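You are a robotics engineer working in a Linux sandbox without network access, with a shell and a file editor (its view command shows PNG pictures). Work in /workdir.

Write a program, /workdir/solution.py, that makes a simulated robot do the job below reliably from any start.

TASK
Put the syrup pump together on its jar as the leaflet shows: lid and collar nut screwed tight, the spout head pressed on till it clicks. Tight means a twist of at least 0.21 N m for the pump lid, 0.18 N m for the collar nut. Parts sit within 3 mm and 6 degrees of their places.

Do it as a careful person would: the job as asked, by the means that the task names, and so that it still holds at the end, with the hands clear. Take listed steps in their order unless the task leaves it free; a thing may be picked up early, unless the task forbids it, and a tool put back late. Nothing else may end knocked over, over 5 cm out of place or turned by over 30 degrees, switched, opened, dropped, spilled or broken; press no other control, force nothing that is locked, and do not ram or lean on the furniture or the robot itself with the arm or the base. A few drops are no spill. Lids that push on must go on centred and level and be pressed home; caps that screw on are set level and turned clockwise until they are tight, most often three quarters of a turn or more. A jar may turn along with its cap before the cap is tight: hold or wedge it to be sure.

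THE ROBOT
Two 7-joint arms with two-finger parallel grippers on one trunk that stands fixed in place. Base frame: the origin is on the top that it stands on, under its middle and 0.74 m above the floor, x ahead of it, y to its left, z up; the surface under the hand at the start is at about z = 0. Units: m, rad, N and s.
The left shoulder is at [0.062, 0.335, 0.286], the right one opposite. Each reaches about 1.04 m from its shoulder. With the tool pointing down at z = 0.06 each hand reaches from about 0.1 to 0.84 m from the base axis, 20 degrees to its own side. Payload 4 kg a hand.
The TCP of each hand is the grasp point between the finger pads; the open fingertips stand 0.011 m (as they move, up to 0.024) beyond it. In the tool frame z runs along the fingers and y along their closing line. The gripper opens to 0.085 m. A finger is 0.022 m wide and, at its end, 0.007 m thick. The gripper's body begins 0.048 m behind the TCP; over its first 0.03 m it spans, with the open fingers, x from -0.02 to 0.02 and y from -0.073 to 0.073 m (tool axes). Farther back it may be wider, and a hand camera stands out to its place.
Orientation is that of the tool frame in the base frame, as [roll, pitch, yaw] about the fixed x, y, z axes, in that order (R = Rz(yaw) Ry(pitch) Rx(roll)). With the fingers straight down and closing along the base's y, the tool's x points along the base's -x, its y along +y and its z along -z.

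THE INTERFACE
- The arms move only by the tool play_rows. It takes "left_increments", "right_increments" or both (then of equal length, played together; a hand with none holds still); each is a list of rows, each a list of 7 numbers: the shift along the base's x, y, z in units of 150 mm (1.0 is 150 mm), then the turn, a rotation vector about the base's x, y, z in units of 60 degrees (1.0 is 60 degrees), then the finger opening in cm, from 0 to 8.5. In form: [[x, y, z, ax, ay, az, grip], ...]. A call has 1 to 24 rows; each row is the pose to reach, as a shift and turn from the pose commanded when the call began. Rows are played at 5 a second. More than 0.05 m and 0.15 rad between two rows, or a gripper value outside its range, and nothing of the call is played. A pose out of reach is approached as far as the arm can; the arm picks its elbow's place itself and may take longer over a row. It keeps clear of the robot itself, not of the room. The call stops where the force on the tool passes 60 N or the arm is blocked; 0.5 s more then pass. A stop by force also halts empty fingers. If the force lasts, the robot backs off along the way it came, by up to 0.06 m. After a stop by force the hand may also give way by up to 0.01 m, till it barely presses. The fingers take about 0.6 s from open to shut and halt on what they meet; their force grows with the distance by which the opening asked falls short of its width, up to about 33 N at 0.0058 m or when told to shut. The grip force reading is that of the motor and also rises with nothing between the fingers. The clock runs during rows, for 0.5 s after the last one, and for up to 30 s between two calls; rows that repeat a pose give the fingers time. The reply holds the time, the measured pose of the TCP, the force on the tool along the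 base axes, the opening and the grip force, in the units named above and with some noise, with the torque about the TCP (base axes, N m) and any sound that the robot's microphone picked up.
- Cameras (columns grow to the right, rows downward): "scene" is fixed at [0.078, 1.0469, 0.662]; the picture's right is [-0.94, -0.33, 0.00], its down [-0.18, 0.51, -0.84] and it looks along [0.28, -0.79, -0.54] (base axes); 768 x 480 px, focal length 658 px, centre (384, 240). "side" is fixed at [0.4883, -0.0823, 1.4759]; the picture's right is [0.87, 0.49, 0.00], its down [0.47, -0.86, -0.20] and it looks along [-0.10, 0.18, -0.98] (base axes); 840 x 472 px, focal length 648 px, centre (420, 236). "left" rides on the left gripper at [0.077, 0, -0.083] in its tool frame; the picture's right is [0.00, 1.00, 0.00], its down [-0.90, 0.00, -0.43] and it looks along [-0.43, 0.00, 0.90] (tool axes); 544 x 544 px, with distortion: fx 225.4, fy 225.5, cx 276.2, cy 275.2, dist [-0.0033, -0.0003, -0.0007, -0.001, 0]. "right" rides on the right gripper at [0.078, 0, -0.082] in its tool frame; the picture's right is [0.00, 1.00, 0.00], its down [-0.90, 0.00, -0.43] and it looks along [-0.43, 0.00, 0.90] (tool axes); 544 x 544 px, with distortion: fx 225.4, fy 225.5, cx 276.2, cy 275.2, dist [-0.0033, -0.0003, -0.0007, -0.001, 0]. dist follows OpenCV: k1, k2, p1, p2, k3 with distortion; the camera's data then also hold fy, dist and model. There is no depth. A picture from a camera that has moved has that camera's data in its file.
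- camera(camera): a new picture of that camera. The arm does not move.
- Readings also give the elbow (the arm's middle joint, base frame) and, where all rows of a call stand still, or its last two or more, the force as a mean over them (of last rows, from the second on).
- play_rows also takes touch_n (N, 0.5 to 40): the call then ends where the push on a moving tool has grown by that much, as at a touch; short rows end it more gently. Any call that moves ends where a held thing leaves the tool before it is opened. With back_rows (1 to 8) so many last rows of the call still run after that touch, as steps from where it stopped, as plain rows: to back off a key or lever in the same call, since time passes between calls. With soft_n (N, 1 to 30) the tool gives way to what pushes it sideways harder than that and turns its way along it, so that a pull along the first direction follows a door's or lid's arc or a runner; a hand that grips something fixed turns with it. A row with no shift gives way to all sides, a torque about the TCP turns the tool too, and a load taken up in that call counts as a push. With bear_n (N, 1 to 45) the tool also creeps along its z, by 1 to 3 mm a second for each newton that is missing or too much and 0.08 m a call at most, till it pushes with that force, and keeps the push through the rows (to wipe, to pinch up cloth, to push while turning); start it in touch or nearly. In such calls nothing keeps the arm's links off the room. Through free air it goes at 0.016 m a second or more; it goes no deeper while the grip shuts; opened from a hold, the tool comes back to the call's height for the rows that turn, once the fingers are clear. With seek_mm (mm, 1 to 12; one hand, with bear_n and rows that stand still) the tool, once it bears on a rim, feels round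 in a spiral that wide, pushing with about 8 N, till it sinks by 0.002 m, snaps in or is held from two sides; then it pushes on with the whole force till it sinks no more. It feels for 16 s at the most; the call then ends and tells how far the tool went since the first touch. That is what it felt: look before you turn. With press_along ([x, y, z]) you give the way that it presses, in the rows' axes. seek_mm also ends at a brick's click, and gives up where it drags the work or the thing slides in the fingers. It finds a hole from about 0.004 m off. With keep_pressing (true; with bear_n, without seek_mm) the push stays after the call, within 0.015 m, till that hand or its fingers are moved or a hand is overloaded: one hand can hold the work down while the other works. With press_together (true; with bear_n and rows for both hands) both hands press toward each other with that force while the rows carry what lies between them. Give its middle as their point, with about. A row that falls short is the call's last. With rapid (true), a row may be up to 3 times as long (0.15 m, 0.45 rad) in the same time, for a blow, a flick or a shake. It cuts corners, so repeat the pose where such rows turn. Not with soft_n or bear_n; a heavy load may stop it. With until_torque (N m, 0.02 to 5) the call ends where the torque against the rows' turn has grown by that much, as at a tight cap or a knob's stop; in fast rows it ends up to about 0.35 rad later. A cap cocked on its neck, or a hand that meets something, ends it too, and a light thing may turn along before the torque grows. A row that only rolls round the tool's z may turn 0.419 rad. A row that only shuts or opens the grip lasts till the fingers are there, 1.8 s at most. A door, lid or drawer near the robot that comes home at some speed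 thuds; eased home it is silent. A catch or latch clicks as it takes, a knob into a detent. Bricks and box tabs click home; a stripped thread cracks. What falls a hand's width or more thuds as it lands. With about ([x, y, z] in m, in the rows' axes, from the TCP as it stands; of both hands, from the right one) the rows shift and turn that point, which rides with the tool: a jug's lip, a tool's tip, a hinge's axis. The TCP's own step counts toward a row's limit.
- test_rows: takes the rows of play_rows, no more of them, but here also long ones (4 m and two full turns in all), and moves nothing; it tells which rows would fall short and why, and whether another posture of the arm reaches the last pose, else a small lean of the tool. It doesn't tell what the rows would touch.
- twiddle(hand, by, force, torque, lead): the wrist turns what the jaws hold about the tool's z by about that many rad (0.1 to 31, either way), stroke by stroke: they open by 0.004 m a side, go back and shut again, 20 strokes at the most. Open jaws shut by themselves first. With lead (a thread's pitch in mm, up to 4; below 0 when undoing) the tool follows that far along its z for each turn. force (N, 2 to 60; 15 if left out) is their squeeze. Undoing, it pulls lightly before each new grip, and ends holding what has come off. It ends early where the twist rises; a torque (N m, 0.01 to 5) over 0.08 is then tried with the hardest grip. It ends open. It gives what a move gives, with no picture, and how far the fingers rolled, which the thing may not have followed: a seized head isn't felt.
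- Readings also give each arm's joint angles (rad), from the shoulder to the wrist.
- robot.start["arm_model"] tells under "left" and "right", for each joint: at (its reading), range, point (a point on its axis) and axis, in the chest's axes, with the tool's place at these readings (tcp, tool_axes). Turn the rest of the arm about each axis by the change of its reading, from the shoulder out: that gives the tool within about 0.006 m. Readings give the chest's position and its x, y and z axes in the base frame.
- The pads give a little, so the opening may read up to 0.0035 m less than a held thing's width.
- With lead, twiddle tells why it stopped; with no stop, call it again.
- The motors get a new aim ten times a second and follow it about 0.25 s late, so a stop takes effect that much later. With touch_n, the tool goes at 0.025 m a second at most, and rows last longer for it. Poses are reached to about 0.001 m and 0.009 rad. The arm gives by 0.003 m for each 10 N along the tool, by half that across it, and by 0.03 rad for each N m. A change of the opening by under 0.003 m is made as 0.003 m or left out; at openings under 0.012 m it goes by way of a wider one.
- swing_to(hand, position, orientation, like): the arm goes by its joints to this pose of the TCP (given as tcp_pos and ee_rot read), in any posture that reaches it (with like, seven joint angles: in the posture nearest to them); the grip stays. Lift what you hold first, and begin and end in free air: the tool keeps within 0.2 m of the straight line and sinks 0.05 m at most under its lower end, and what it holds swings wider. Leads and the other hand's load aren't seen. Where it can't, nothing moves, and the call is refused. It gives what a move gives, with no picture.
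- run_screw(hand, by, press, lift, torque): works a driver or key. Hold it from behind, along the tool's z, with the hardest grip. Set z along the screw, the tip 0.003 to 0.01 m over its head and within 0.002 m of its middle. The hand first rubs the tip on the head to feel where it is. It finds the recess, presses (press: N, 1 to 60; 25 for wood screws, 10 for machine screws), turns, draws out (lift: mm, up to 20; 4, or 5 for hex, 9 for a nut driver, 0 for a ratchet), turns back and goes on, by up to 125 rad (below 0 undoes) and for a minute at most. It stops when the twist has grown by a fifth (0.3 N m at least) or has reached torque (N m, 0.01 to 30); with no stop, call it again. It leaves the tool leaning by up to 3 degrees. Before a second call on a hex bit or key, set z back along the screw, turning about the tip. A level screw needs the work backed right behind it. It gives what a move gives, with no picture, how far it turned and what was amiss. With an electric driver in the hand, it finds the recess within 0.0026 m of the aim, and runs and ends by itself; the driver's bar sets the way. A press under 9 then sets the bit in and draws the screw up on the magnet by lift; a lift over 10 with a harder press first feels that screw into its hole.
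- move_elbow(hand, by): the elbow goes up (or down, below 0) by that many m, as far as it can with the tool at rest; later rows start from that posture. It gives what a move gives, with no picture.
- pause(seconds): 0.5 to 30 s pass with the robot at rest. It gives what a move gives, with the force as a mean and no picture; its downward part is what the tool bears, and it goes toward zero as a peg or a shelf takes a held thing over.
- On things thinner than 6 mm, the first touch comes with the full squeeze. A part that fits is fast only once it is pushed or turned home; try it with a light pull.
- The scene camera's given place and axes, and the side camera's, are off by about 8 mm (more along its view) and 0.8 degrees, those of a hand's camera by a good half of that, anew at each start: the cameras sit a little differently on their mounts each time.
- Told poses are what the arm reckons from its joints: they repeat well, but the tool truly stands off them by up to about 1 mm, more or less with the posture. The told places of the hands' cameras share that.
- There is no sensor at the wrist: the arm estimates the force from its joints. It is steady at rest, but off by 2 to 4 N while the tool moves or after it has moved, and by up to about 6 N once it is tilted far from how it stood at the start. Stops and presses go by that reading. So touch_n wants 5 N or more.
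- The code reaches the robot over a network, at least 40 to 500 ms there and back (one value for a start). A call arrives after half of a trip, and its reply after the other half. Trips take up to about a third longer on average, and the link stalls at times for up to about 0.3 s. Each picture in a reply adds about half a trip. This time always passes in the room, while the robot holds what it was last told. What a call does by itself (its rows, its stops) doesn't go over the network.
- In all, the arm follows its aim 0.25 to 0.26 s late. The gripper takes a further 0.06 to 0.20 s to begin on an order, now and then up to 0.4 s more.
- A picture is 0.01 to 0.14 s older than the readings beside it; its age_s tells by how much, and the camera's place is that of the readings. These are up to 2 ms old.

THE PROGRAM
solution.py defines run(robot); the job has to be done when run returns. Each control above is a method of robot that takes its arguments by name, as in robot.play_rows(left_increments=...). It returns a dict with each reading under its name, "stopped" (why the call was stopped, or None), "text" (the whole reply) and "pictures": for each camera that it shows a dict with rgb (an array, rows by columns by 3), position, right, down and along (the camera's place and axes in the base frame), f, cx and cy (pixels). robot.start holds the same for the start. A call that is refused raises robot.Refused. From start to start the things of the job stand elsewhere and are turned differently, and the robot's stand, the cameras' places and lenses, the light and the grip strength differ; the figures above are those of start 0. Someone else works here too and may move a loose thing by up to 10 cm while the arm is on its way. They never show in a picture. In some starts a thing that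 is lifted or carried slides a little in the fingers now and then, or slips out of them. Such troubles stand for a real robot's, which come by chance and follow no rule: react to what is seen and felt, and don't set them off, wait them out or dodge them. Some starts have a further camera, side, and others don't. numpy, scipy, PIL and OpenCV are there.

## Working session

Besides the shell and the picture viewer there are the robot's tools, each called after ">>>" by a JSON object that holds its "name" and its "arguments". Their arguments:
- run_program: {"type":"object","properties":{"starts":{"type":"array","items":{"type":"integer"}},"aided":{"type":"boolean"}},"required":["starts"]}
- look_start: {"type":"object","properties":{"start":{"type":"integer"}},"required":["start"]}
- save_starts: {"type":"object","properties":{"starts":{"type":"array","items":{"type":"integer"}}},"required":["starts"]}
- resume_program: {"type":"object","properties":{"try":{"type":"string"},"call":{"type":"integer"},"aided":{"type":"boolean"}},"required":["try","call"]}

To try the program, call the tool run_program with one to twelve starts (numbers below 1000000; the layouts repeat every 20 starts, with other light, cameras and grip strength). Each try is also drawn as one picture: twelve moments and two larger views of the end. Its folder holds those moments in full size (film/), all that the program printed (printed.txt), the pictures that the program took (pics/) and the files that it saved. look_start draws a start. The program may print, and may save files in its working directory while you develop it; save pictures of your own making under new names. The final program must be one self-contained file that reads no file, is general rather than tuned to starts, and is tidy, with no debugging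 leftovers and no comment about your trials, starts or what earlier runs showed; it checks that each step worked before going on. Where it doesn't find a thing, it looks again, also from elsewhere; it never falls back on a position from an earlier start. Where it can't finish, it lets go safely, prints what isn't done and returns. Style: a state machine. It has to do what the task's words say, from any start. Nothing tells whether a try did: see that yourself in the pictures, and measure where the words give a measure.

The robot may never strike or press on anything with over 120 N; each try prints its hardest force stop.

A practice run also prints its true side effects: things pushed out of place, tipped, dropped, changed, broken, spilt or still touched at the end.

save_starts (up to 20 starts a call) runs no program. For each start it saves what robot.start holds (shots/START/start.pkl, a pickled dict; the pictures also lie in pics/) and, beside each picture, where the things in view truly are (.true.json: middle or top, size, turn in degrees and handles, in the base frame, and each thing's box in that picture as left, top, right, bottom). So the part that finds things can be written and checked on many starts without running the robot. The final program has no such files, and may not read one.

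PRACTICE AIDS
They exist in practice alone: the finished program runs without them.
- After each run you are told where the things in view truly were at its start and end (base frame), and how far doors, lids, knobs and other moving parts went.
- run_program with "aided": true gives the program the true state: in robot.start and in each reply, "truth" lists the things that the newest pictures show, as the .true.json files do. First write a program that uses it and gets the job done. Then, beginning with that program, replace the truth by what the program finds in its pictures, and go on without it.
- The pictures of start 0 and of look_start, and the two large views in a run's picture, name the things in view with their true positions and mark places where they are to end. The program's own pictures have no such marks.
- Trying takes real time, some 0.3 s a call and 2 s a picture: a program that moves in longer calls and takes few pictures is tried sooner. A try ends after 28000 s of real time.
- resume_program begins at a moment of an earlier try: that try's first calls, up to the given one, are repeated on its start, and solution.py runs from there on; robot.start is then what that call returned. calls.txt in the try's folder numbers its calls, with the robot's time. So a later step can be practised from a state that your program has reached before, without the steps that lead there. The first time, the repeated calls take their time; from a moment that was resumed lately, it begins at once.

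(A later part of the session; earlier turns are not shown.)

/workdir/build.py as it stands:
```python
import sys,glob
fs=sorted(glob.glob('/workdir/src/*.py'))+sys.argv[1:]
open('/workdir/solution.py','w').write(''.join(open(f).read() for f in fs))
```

>>> {"name": "run_program", "arguments": {"starts": [132,133,134,135,136,137,138,139,144,145,146,147]}}

```text
start 132: the program ran to its end; ended at 717 s after 379 calls; force stops 0; side effects: none; picture: runs/025_start132/film.png
truly, at the start (base frame, m): syrup jar middle [0.448, -0.124, 0.058], turned 80.0 degrees; pump barrel middle [0.257, -0.122, 0.016], turned -2.0 degrees; valve ball middle [0.247, -0.03, 0.015], turned 36.0 degrees; pump spring middle [0.392, 0.19, 0.023], turned -53.0 degrees; pump plunger middle [0.225, -0.08, 0.054], turned -144.0 degrees; guide bush middle [0.621, -0.039, 0.013], turned -103.0 degrees; portion ring middle [0.517, 0.127, 0.008], turned 164.0 degrees; pump lid middle [0.736, -0.102, 0.022], turned 69.0 degrees; collar nut middle [0.421, 0.04, 0.014], turned -56.0 degrees; spout head middle [0.549, 0.219, 0.013], turned 13.0 degrees; leaflet middle [0.623, -0.339, 0.133], turned -177.0 degrees; drain rack middle [0.245, -0.065, 0.027], turned -144.0 degrees
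truly, at the end (base frame, m): syrup jar middle [0.448, -0.125, 0.058], turned 80.0 degrees; pump barrel middle [0.449, -0.125, 0.088], turned 54.0 degrees; pump spring middle [0.449, -0.126, 0.109], turned -49.0 degrees; pump plunger middle [0.449, -0.125, 0.177], turned -144.0 degrees; guide bush middle [0.449, -0.125, 0.162], turned -73.0 degrees; portion ring middle [0.449, -0.125, 0.182], turned 133.0 degrees; pump lid middle [0.448, -0.125, 0.127], turned -155.0 degrees; collar nut middle [0.448, -0.125, 0.15], turned -61.0 degrees; spout head middle [0.454, -0.093, 0.224], turned 81.0 degrees
align: a move ended early: stopped in row 11 (left hand): the held thing left the tool; the commanded pose is now the measured one
the pump is put together

start 133: the program ran to its end; ended at 849 s after 396 calls; force stops 0; side effects: none; picture: runs/025_start133/film.png
truly, at the start (base frame, m): syrup jar middle [0.531, 0.027, 0.058], turned 167.0 degrees; pump barrel middle [0.376, -0.184, 0.014], turned -140.0 degrees; valve ball middle [0.24, -0.05, 0.007], turned 110.0 degrees; pump spring middle [0.317, 0.079, 0.023], turned -89.0 degrees; pump plunger middle [0.176, -0.153, 0.054], turned -170.0 degrees; guide bush middle [0.442, -0.187, 0.013], turned -39.0 degrees; portion ring middle [0.37, 0.022, 0.008], turned -17.0 degrees; pump lid middle [0.745, -0.063, 0.022], turned 95.0 degrees; collar nut middle [0.474, -0.106, 0.014], turned -17.0 degrees; spout head middle [0.674, 0.14, 0.013], turned -97.0 degrees; drain rack middle [0.201, -0.149, 0.027], turned -170.0 degrees
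truly, at the end (base frame, m): syrup jar middle [0.531, 0.026, 0.058], turned 167.0 degrees; pump barrel middle [0.531, 0.026, 0.088], turned -129.0 degrees; pump spring middle [0.531, 0.026, 0.109], turned -113.0 degrees; pump plunger middle [0.53, 0.026, 0.177], turned -154.0 degrees; guide bush middle [0.531, 0.026, 0.162], turned 19.0 degrees; portion ring middle [0.53, 0.026, 0.182], turned -37.0 degrees; pump lid middle [0.531, 0.026, 0.127], turned -87.0 degrees; collar nut middle [0.531, 0.026, 0.15], turned 17.0 degrees; spout head middle [0.499, 0.033, 0.223], turned 167.0 degrees
align: a move ended early: stopped in row 1 (right hand): the held thing left the tool; the commanded pose is now the measured one
the pump is put together

start 134: the program ran to its end; ended at 641 s after 348 calls; force stops 0; side effects: none; picture: runs/025_start134/film.png
truly, at the start (base frame, m): syrup jar middle [0.171, 0.081, 0.058], turned 97.0 degrees; pump barrel middle [0.482, -0.011, 0.014], turned -170.0 degrees; valve ball middle [0.192, -0.025, 0.007], turned -128.0 degrees; pump spring middle [0.201, -0.107, 0.023], turned -161.0 degrees; pump plunger middle [0.451, -0.096, 0.054], turned -57.0 degrees; guide bush middle [0.273, -0.215, 0.013], turned 63.0 degrees; portion ring middle [0.44, -0.241, 0.008], turned 176.0 degrees; pump lid middle [0.337, 0.393, 0.022], turned 157.0 degrees; collar nut middle [0.205, 0.235, 0.014], turned 26.0 degrees; spout head middle [0.295, 0.18, 0.013], turned 101.0 degrees; drain rack middle [0.438, -0.075, 0.027], turned -57.0 degrees; leaflet middle [0.636, 0.44, 0.133], turned -92.0 degrees
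truly, at the end (base frame, m): syrup jar middle [0.171, 0.081, 0.058], turned 97.0 degrees; pump barrel middle [0.171, 0.081, 0.088], turned -89.0 degrees; valve ball middle [0.171, 0.081, 0.091], turned -66.0 degrees; pump spring middle [0.171, 0.082, 0.109], turned 175.0 degrees; pump plunger middle [0.171, 0.081, 0.177], turned -30.0 degrees; guide bush middle [0.17, 0.081, 0.162], turned 63.0 degrees; portion ring middle [0.171, 0.081, 0.182], turned 116.0 degrees; pump lid middle [0.171, 0.081, 0.127], turned -62.0 degrees; collar nut middle [0.171, 0.081, 0.15], turned 30.0 degrees; spout head middle [0.167, 0.113, 0.224], turned 97.0 degrees
check: the pump barrel is not in its place
choose: no hand can take the pump barrel as it lies
the pump is put together

start 135: the program ran to its end; ended at 677 s after 357 calls; force stops 0; side effects: none; picture: runs/025_start135/film.png
truly, at the start (base frame, m): syrup jar middle [0.265, 0.141, 0.058], turned 114.0 degrees; pump barrel middle [0.275, -0.241, 0.014], turned -91.0 degrees; valve ball middle [0.239, -0.18, 0.007], turned 149.0 degrees; pump spring middle [0.254, 0.005, 0.023], turned 11.0 degrees; pump plunger middle [0.347, -0.146, 0.054], turned -91.0 degrees; guide bush middle [0.425, 0.015, 0.013], turned 78.0 degrees; portion ring middle [0.21, -0.059, 0.008], turned -70.0 degrees; pump lid middle [0.319, 0.351, 0.022], turned -107.0 degrees; collar nut middle [0.114, 0.129, 0.014], turned 116.0 degrees; spout head middle [0.177, 0.345, 0.013], turned 32.0 degrees; leaflet middle [0.546, 0.347, 0.133], turned -87.0 degrees; drain rack middle [0.348, -0.121, 0.027], turned -91.0 degrees
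truly, at the end (base frame, m): syrup jar middle [0.265, 0.141, 0.058], turned 114.0 degrees; pump barrel middle [0.265, 0.141, 0.088], turned -130.0 degrees; valve ball middle [0.265, 0.141, 0.091], turned 15.0 degrees; pump spring middle [0.266, 0.141, 0.109], turned 17.0 degrees; pump plunger middle [0.265, 0.14, 0.177], turned -100.0 degrees; guide bush middle [0.265, 0.14, 0.162], turned 52.0 degrees; portion ring middle [0.265, 0.14, 0.182], turned -69.0 degrees; pump lid middle [0.265, 0.141, 0.127], turned 77.0 degrees; collar nut middle [0.265, 0.141, 0.15], turned 98.0 degrees; spout head middle [0.253, 0.17, 0.222], turned 113.0 degrees
the pump is put together

start 136: the program ran to its end; ended at 543 s after 319 calls; force stops 0; side effects: none; picture: runs/025_start136/film.png
truly, at the start (base frame, m): syrup jar middle [0.371, 0.016, 0.058], turned -86.0 degrees; pump barrel middle [0.473, -0.094, 0.014], turned -161.0 degrees; valve ball middle [0.368, -0.153, 0.007], turned 32.0 degrees; pump spring middle [0.203, -0.202, 0.023], turned 77.0 degrees; pump plunger middle [0.419, -0.251, 0.054], turned -86.0 degrees; guide bush middle [0.176, 0.05, 0.013], turned 151.0 degrees; portion ring middle [0.503, -0.01, 0.008], turned -14.0 degrees; pump lid middle [0.335, 0.231, 0.022], turned 112.0 degrees; collar nut middle [0.227, -0.083, 0.014], turned 43.0 degrees; spout head middle [0.195, 0.419, 0.013], turned 76.0 degrees; drain rack middle [0.417, -0.226, 0.027], turned -86.0 degrees; leaflet middle [0.64, 0.304, 0.133], turned -86.0 degrees
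truly, at the end (base frame, m): syrup jar middle [0.372, 0.016, 0.058], turned -86.0 degrees; pump barrel middle [0.372, 0.016, 0.088], turned -34.0 degrees; valve ball middle [0.372, 0.016, 0.091], turned -16.0 degrees; pump spring middle [0.372, 0.017, 0.109], turned 34.0 degrees; pump plunger middle [0.372, 0.017, 0.177], turned -73.0 degrees; guide bush middle [0.373, 0.017, 0.162], turned -150.0 degrees; portion ring middle [0.372, 0.017, 0.182], turned 16.0 degrees; pump lid middle [0.372, 0.016, 0.127], turned -49.0 degrees; collar nut middle [0.372, 0.016, 0.15], turned 64.0 degrees; spout head middle [0.373, -0.016, 0.222], turned -88.0 degrees
the pump is put together

start 137: the program ran to its end; ended at 605 s after 332 calls; force stops 0; side effects: none; picture: runs/025_start137/film.png
truly, at the start (base frame, m): syrup jar middle [0.471, 0.139, 0.058], turned 170.0 degrees; pump barrel middle [0.327, 0.178, 0.014], turned -39.0 degrees; valve ball middle [0.473, -0.045, 0.007], turned 117.0 degrees; pump spring middle [0.153, -0.007, 0.023], turned -78.0 degrees; pump plunger middle [0.366, -0.094, 0.054], turned -92.0 degrees; guide bush middle [0.169, -0.082, 0.013], turned -132.0 degrees; portion ring middle [0.226, -0.177, 0.008], turned -40.0 degrees; pump lid middle [0.397, 0.359, 0.022], turned -95.0 degrees; collar nut middle [0.278, 0.318, 0.014], turned 55.0 degrees; spout head middle [0.091, 0.442, 0.013], turned 165.0 degrees; drain rack middle [0.367, -0.069, 0.027], turned -92.0 degrees; leaflet middle [0.615, 0.512, 0.133], turned -92.0 degrees
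truly, at the end (base frame, m): syrup jar middle [0.471, 0.139, 0.058], turned 170.0 degrees; pump barrel middle [0.471, 0.138, 0.088], turned -37.0 degrees; pump plunger middle [0.471, 0.138, 0.177], turned 12.0 degrees; guide bush middle [0.471, 0.138, 0.162], turned -75.0 degrees; portion ring middle [0.471, 0.137, 0.182], turned 46.0 degrees; pump lid middle [0.471, 0.139, 0.127], turned 85.0 degrees; collar nut middle [0.471, 0.139, 0.15], turned 79.0 degrees; spout head middle [0.439, 0.141, 0.224], turned 175.0 degrees
the pump is put together

start 138: the program ran to its end; ended at 683 s after 380 calls; force stops 0; side effects: none; picture: runs/025_start138/film.png
truly, at the start (base frame, m): syrup jar middle [0.373, 0.254, 0.058], turned -96.0 degrees; pump barrel middle [0.3, 0.072, 0.014], turned 151.0 degrees; valve ball middle [0.207, 0.108, 0.007], turned -166.0 degrees; pump spring middle [0.47, -0.113, 0.023], turned 27.0 degrees; pump plunger middle [0.276, -0.156, 0.054], turned -97.0 degrees; guide bush middle [0.414, -0.015, 0.013], turned 87.0 degrees; portion ring middle [0.217, 0.076, 0.008], turned -14.0 degrees; pump lid middle [0.367, 0.44, 0.022], turned 94.0 degrees; collar nut middle [0.176, 0.009, 0.014], turned -116.0 degrees; spout head middle [0.19, 0.355, 0.013], turned 30.0 degrees; leaflet middle [0.609, 0.334, 0.133], turned -103.0 degrees; drain rack middle [0.279, -0.131, 0.027], turned -97.0 degrees
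truly, at the end (base frame, m): syrup jar middle [0.373, 0.254, 0.058], turned -96.0 degrees; pump barrel middle [0.373, 0.254, 0.088], turned 145.0 degrees; valve ball middle [0.373, 0.254, 0.091], turned -11.0 degrees; pump spring middle [0.374, 0.254, 0.109], turned 120.0 degrees; pump plunger middle [0.374, 0.254, 0.177], turned 4.0 degrees; guide bush middle [0.374, 0.254, 0.162], turned 135.0 degrees; portion ring middle [0.374, 0.254, 0.182], turned -14.0 degrees; pump lid middle [0.373, 0.254, 0.127], turned -73.0 degrees; collar nut middle [0.373, 0.254, 0.15], turned -137.0 degrees; spout head middle [0.371, 0.222, 0.224], turned -95.0 degrees; leaflet middle [0.609, 0.334, 0.133], turned -103.0 degrees
align: a move ended early: stopped in row 11 (left hand): the held thing left the tool; the commanded pose is now the measured one
the pump is put together

start 139: the program ran to its end; ended at 624 s after 357 calls; force stops 0; side effects: none; picture: runs/025_start139/film.png
truly, at the start (base frame, m): syrup jar middle [0.291, 0.055, 0.058], turned 89.0 degrees; pump barrel middle [0.388, -0.062, 0.016], turned 171.0 degrees; valve ball middle [0.381, 0.043, 0.007], turned -34.0 degrees; pump spring middle [0.187, -0.032, 0.023], turned -119.0 degrees; pump plunger middle [0.35, -0.24, 0.054], turned -90.0 degrees; guide bush middle [0.135, -0.164, 0.013], turned 151.0 degrees; portion ring middle [0.547, -0.103, 0.008], turned -63.0 degrees; pump lid middle [0.293, 0.239, 0.022], turned 72.0 degrees; collar nut middle [0.133, 0.062, 0.014], turned 140.0 degrees; spout head middle [0.028, 0.222, 0.013], turned -149.0 degrees; drain rack middle [0.35, -0.215, 0.027], turned -90.0 degrees; leaflet middle [0.576, 0.237, 0.133], turned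 -80.0 degrees
truly, at the end (base frame, m): syrup jar middle [0.291, 0.055, 0.058], turned 89.0 degrees; pump barrel middle [0.291, 0.055, 0.088], turned 112.0 degrees; pump spring middle [0.292, 0.055, 0.109], turned -97.0 degrees; pump plunger middle [0.291, 0.055, 0.177], turned -90.0 degrees; guide bush middle [0.291, 0.055, 0.162], turned 147.0 degrees; portion ring middle [0.291, 0.056, 0.182], turned -93.0 degrees; pump lid middle [0.291, 0.055, 0.127], turned -104.0 degrees; collar nut middle [0.291, 0.055, 0.15], turned 176.0 degrees; spout head middle [0.291, 0.087, 0.224], turned 90.0 degrees
align: a move ended early: stopped in row 8 (right hand): the held thing left the tool; the commanded pose is now the measured one
the pump is put together

start 144: the program ran to its end; ended at 591 s after 339 calls; force stops 0; side effects: none; picture: runs/025_start144/film.png
truly, at the start (base frame, m): syrup jar middle [0.174, -0.012, 0.058], turned 79.0 degrees; pump barrel middle [0.293, -0.306, 0.014], turned -89.0 degrees; valve ball middle [0.215, -0.289, 0.007], turned 8.0 degrees; pump spring middle [0.252, -0.205, 0.023], turned -67.0 degrees; pump plunger middle [0.349, -0.206, 0.054], turned -93.0 degrees; guide bush middle [0.523, -0.121, 0.013], turned 121.0 degrees; portion ring middle [0.17, -0.172, 0.008], turned -82.0 degrees; pump lid middle [0.162, 0.194, 0.022], turned 85.0 degrees; collar nut middle [0.236, 0.384, 0.014], turned -131.0 degrees; spout head middle [0.413, 0.063, 0.013], turned -138.0 degrees; leaflet middle [0.462, 0.402, 0.133], turned -79.0 degrees; drain rack middle [0.351, -0.181, 0.027], turned -93.0 degrees
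truly, at the end (base frame, m): syrup jar middle [0.174, -0.012, 0.058], turned 79.0 degrees; pump barrel middle [0.175, -0.012, 0.088], turned -111.0 degrees; valve ball middle [0.175, -0.012, 0.091], turned 13.0 degrees; pump spring middle [0.175, -0.011, 0.109], turned -83.0 degrees; pump plunger middle [0.175, -0.011, 0.177], turned -88.0 degrees; guide bush middle [0.175, -0.011, 0.162], turned -142.0 degrees; portion ring middle [0.175, -0.011, 0.182], turned -127.0 degrees; pump lid middle [0.174, -0.012, 0.127], turned -60.0 degrees; collar nut middle [0.174, -0.012, 0.15], turned -136.0 degrees; spout head middle [0.18, 0.021, 0.224], turned 81.0 degrees
the pump is put together

start 145: the program ran to its end; ended at 694 s after 328 calls; force stops 0; side effects: none; picture: runs/025_start145/film.png
truly, at the start (base frame, m): syrup jar middle [0.195, 0.096, 0.058], turned -156.0 degrees; pump barrel middle [0.511, -0.142, 0.014], turned 105.0 degrees; valve ball middle [0.289, 0.229, 0.007], turned -61.0 degrees; pump spring middle [0.407, 0.169, 0.023], turned -105.0 degrees; pump plunger middle [0.449, -0.008, 0.054], turned -93.0 degrees; guide bush middle [0.277, -0.033, 0.013], turned -28.0 degrees; portion ring middle [0.28, -0.107, 0.008], turned -22.0 degrees; pump lid middle [0.302, 0.368, 0.022], turned 88.0 degrees; collar nut middle [0.219, 0.25, 0.014], turned -27.0 degrees; spout head middle [0.131, 0.532, 0.013], turned 34.0 degrees; leaflet middle [0.565, 0.4, 0.133], turned -92.0 degrees; drain rack middle [0.45, 0.016, 0.027], turned -93.0 degrees
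truly, at the end (base frame, m): syrup jar middle [0.195, 0.096, 0.058], turned -155.0 degrees; pump barrel middle [0.196, 0.096, 0.088], turned 155.0 degrees; valve ball middle [0.196, 0.096, 0.091], turned -32.0 degrees; pump spring middle [0.196, 0.095, 0.109], turned -103.0 degrees; pump plunger middle [0.196, 0.096, 0.177], turned -81.0 degrees; guide bush middle [0.196, 0.096, 0.162], turned 0.0 degrees; portion ring middle [0.196, 0.096, 0.182], turned 14.0 degrees; pump lid middle [0.195, 0.096, 0.127], turned -122.0 degrees; collar nut middle [0.195, 0.096, 0.15], turned -16.0 degrees; spout head middle [0.167, 0.083, 0.224], turned -156.0 degrees
the pump is put together

start 146: the program ran to its end; ended at 579 s after 314 calls; force stops 0; side effects: none; picture: runs/025_start146/film.png
truly, at the start (base frame, m): syrup jar middle [0.373, 0.082, 0.058], turned -80.0 degrees; pump barrel middle [0.434, -0.132, 0.016], turned -27.0 degrees; valve ball middle [0.431, -0.383, 0.007], turned 87.0 degrees; pump spring middle [0.489, -0.291, 0.023], turned 59.0 degrees; pump plunger middle [0.371, -0.21, 0.054], turned -91.0 degrees; guide bush middle [0.219, -0.306, 0.013], turned -83.0 degrees; portion ring middle [0.442, -0.273, 0.008], turned -125.0 degrees; pump lid middle [0.374, 0.304, 0.022], turned -87.0 degrees; collar nut middle [0.192, 0.177, 0.014], turned 124.0 degrees; spout head middle [0.194, 0.044, 0.013], turned -132.0 degrees; drain rack middle [0.372, -0.185, 0.027], turned -91.0 degrees; leaflet middle [0.629, 0.252, 0.133], turned -94.0 degrees
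truly, at the end (base frame, m): syrup jar middle [0.372, 0.082, 0.058], turned -80.0 degrees; pump barrel middle [0.372, 0.083, 0.088], turned 67.0 degrees; valve ball middle [0.372, 0.083, 0.091], turned -13.0 degrees; pump spring middle [0.372, 0.083, 0.109], turned 55.0 degrees; pump plunger middle [0.372, 0.083, 0.177], turned -73.0 degrees; guide bush middle [0.372, 0.083, 0.162], turned -114.0 degrees; portion ring middle [0.373, 0.083, 0.182], turned -126.0 degrees; pump lid middle [0.372, 0.082, 0.127], turned 93.0 degrees; collar nut middle [0.372, 0.082, 0.15], turned -179.0 degrees; spout head middle [0.377, 0.051, 0.224], turned -82.0 degrees
the pump is put together

start 147: the program ran to its end; ended at 585 s after 322 calls; force stops 0; side effects: none; picture: runs/025_start147/film.png
truly, at the start (base frame, m): syrup jar middle [0.257, 0.205, 0.058], turned -45.0 degrees; pump barrel middle [0.329, -0.202, 0.014], turned 163.0 degrees; valve ball middle [0.228, -0.136, 0.007], turned 91.0 degrees; pump spring middle [0.403, 0.017, 0.023], turned 124.0 degrees; pump plunger middle [0.424, -0.162, 0.054], turned -107.0 degrees; guide bush middle [0.318, -0.147, 0.013], turned -120.0 degrees; portion ring middle [0.174, 0.062, 0.008], turned -142.0 degrees; pump lid middle [0.266, 0.427, 0.022], turned 49.0 degrees; collar nut middle [0.562, 0.111, 0.014], turned 9.0 degrees; spout head middle [0.428, 0.178, 0.013], turned -110.0 degrees; drain rack middle [0.432, -0.138, 0.027], turned -107.0 degrees; leaflet middle [0.638, 0.409, 0.133], turned -90.0 degrees
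truly, at the end (base frame, m): syrup jar middle [0.256, 0.204, 0.058], turned -45.0 degrees; pump barrel middle [0.255, 0.205, 0.088], turned 142.0 degrees; pump spring middle [0.255, 0.204, 0.109], turned 109.0 degrees; pump plunger middle [0.255, 0.205, 0.177], turned -138.0 degrees; guide bush middle [0.256, 0.205, 0.162], turned -135.0 degrees; portion ring middle [0.255, 0.205, 0.182], turned -156.0 degrees; pump lid middle [0.256, 0.204, 0.127], turned -163.0 degrees; collar nut middle [0.256, 0.204, 0.15], turned -52.0 degrees; spout head middle [0.277, 0.182, 0.224], turned -46.0 degrees
the pump is put together
```

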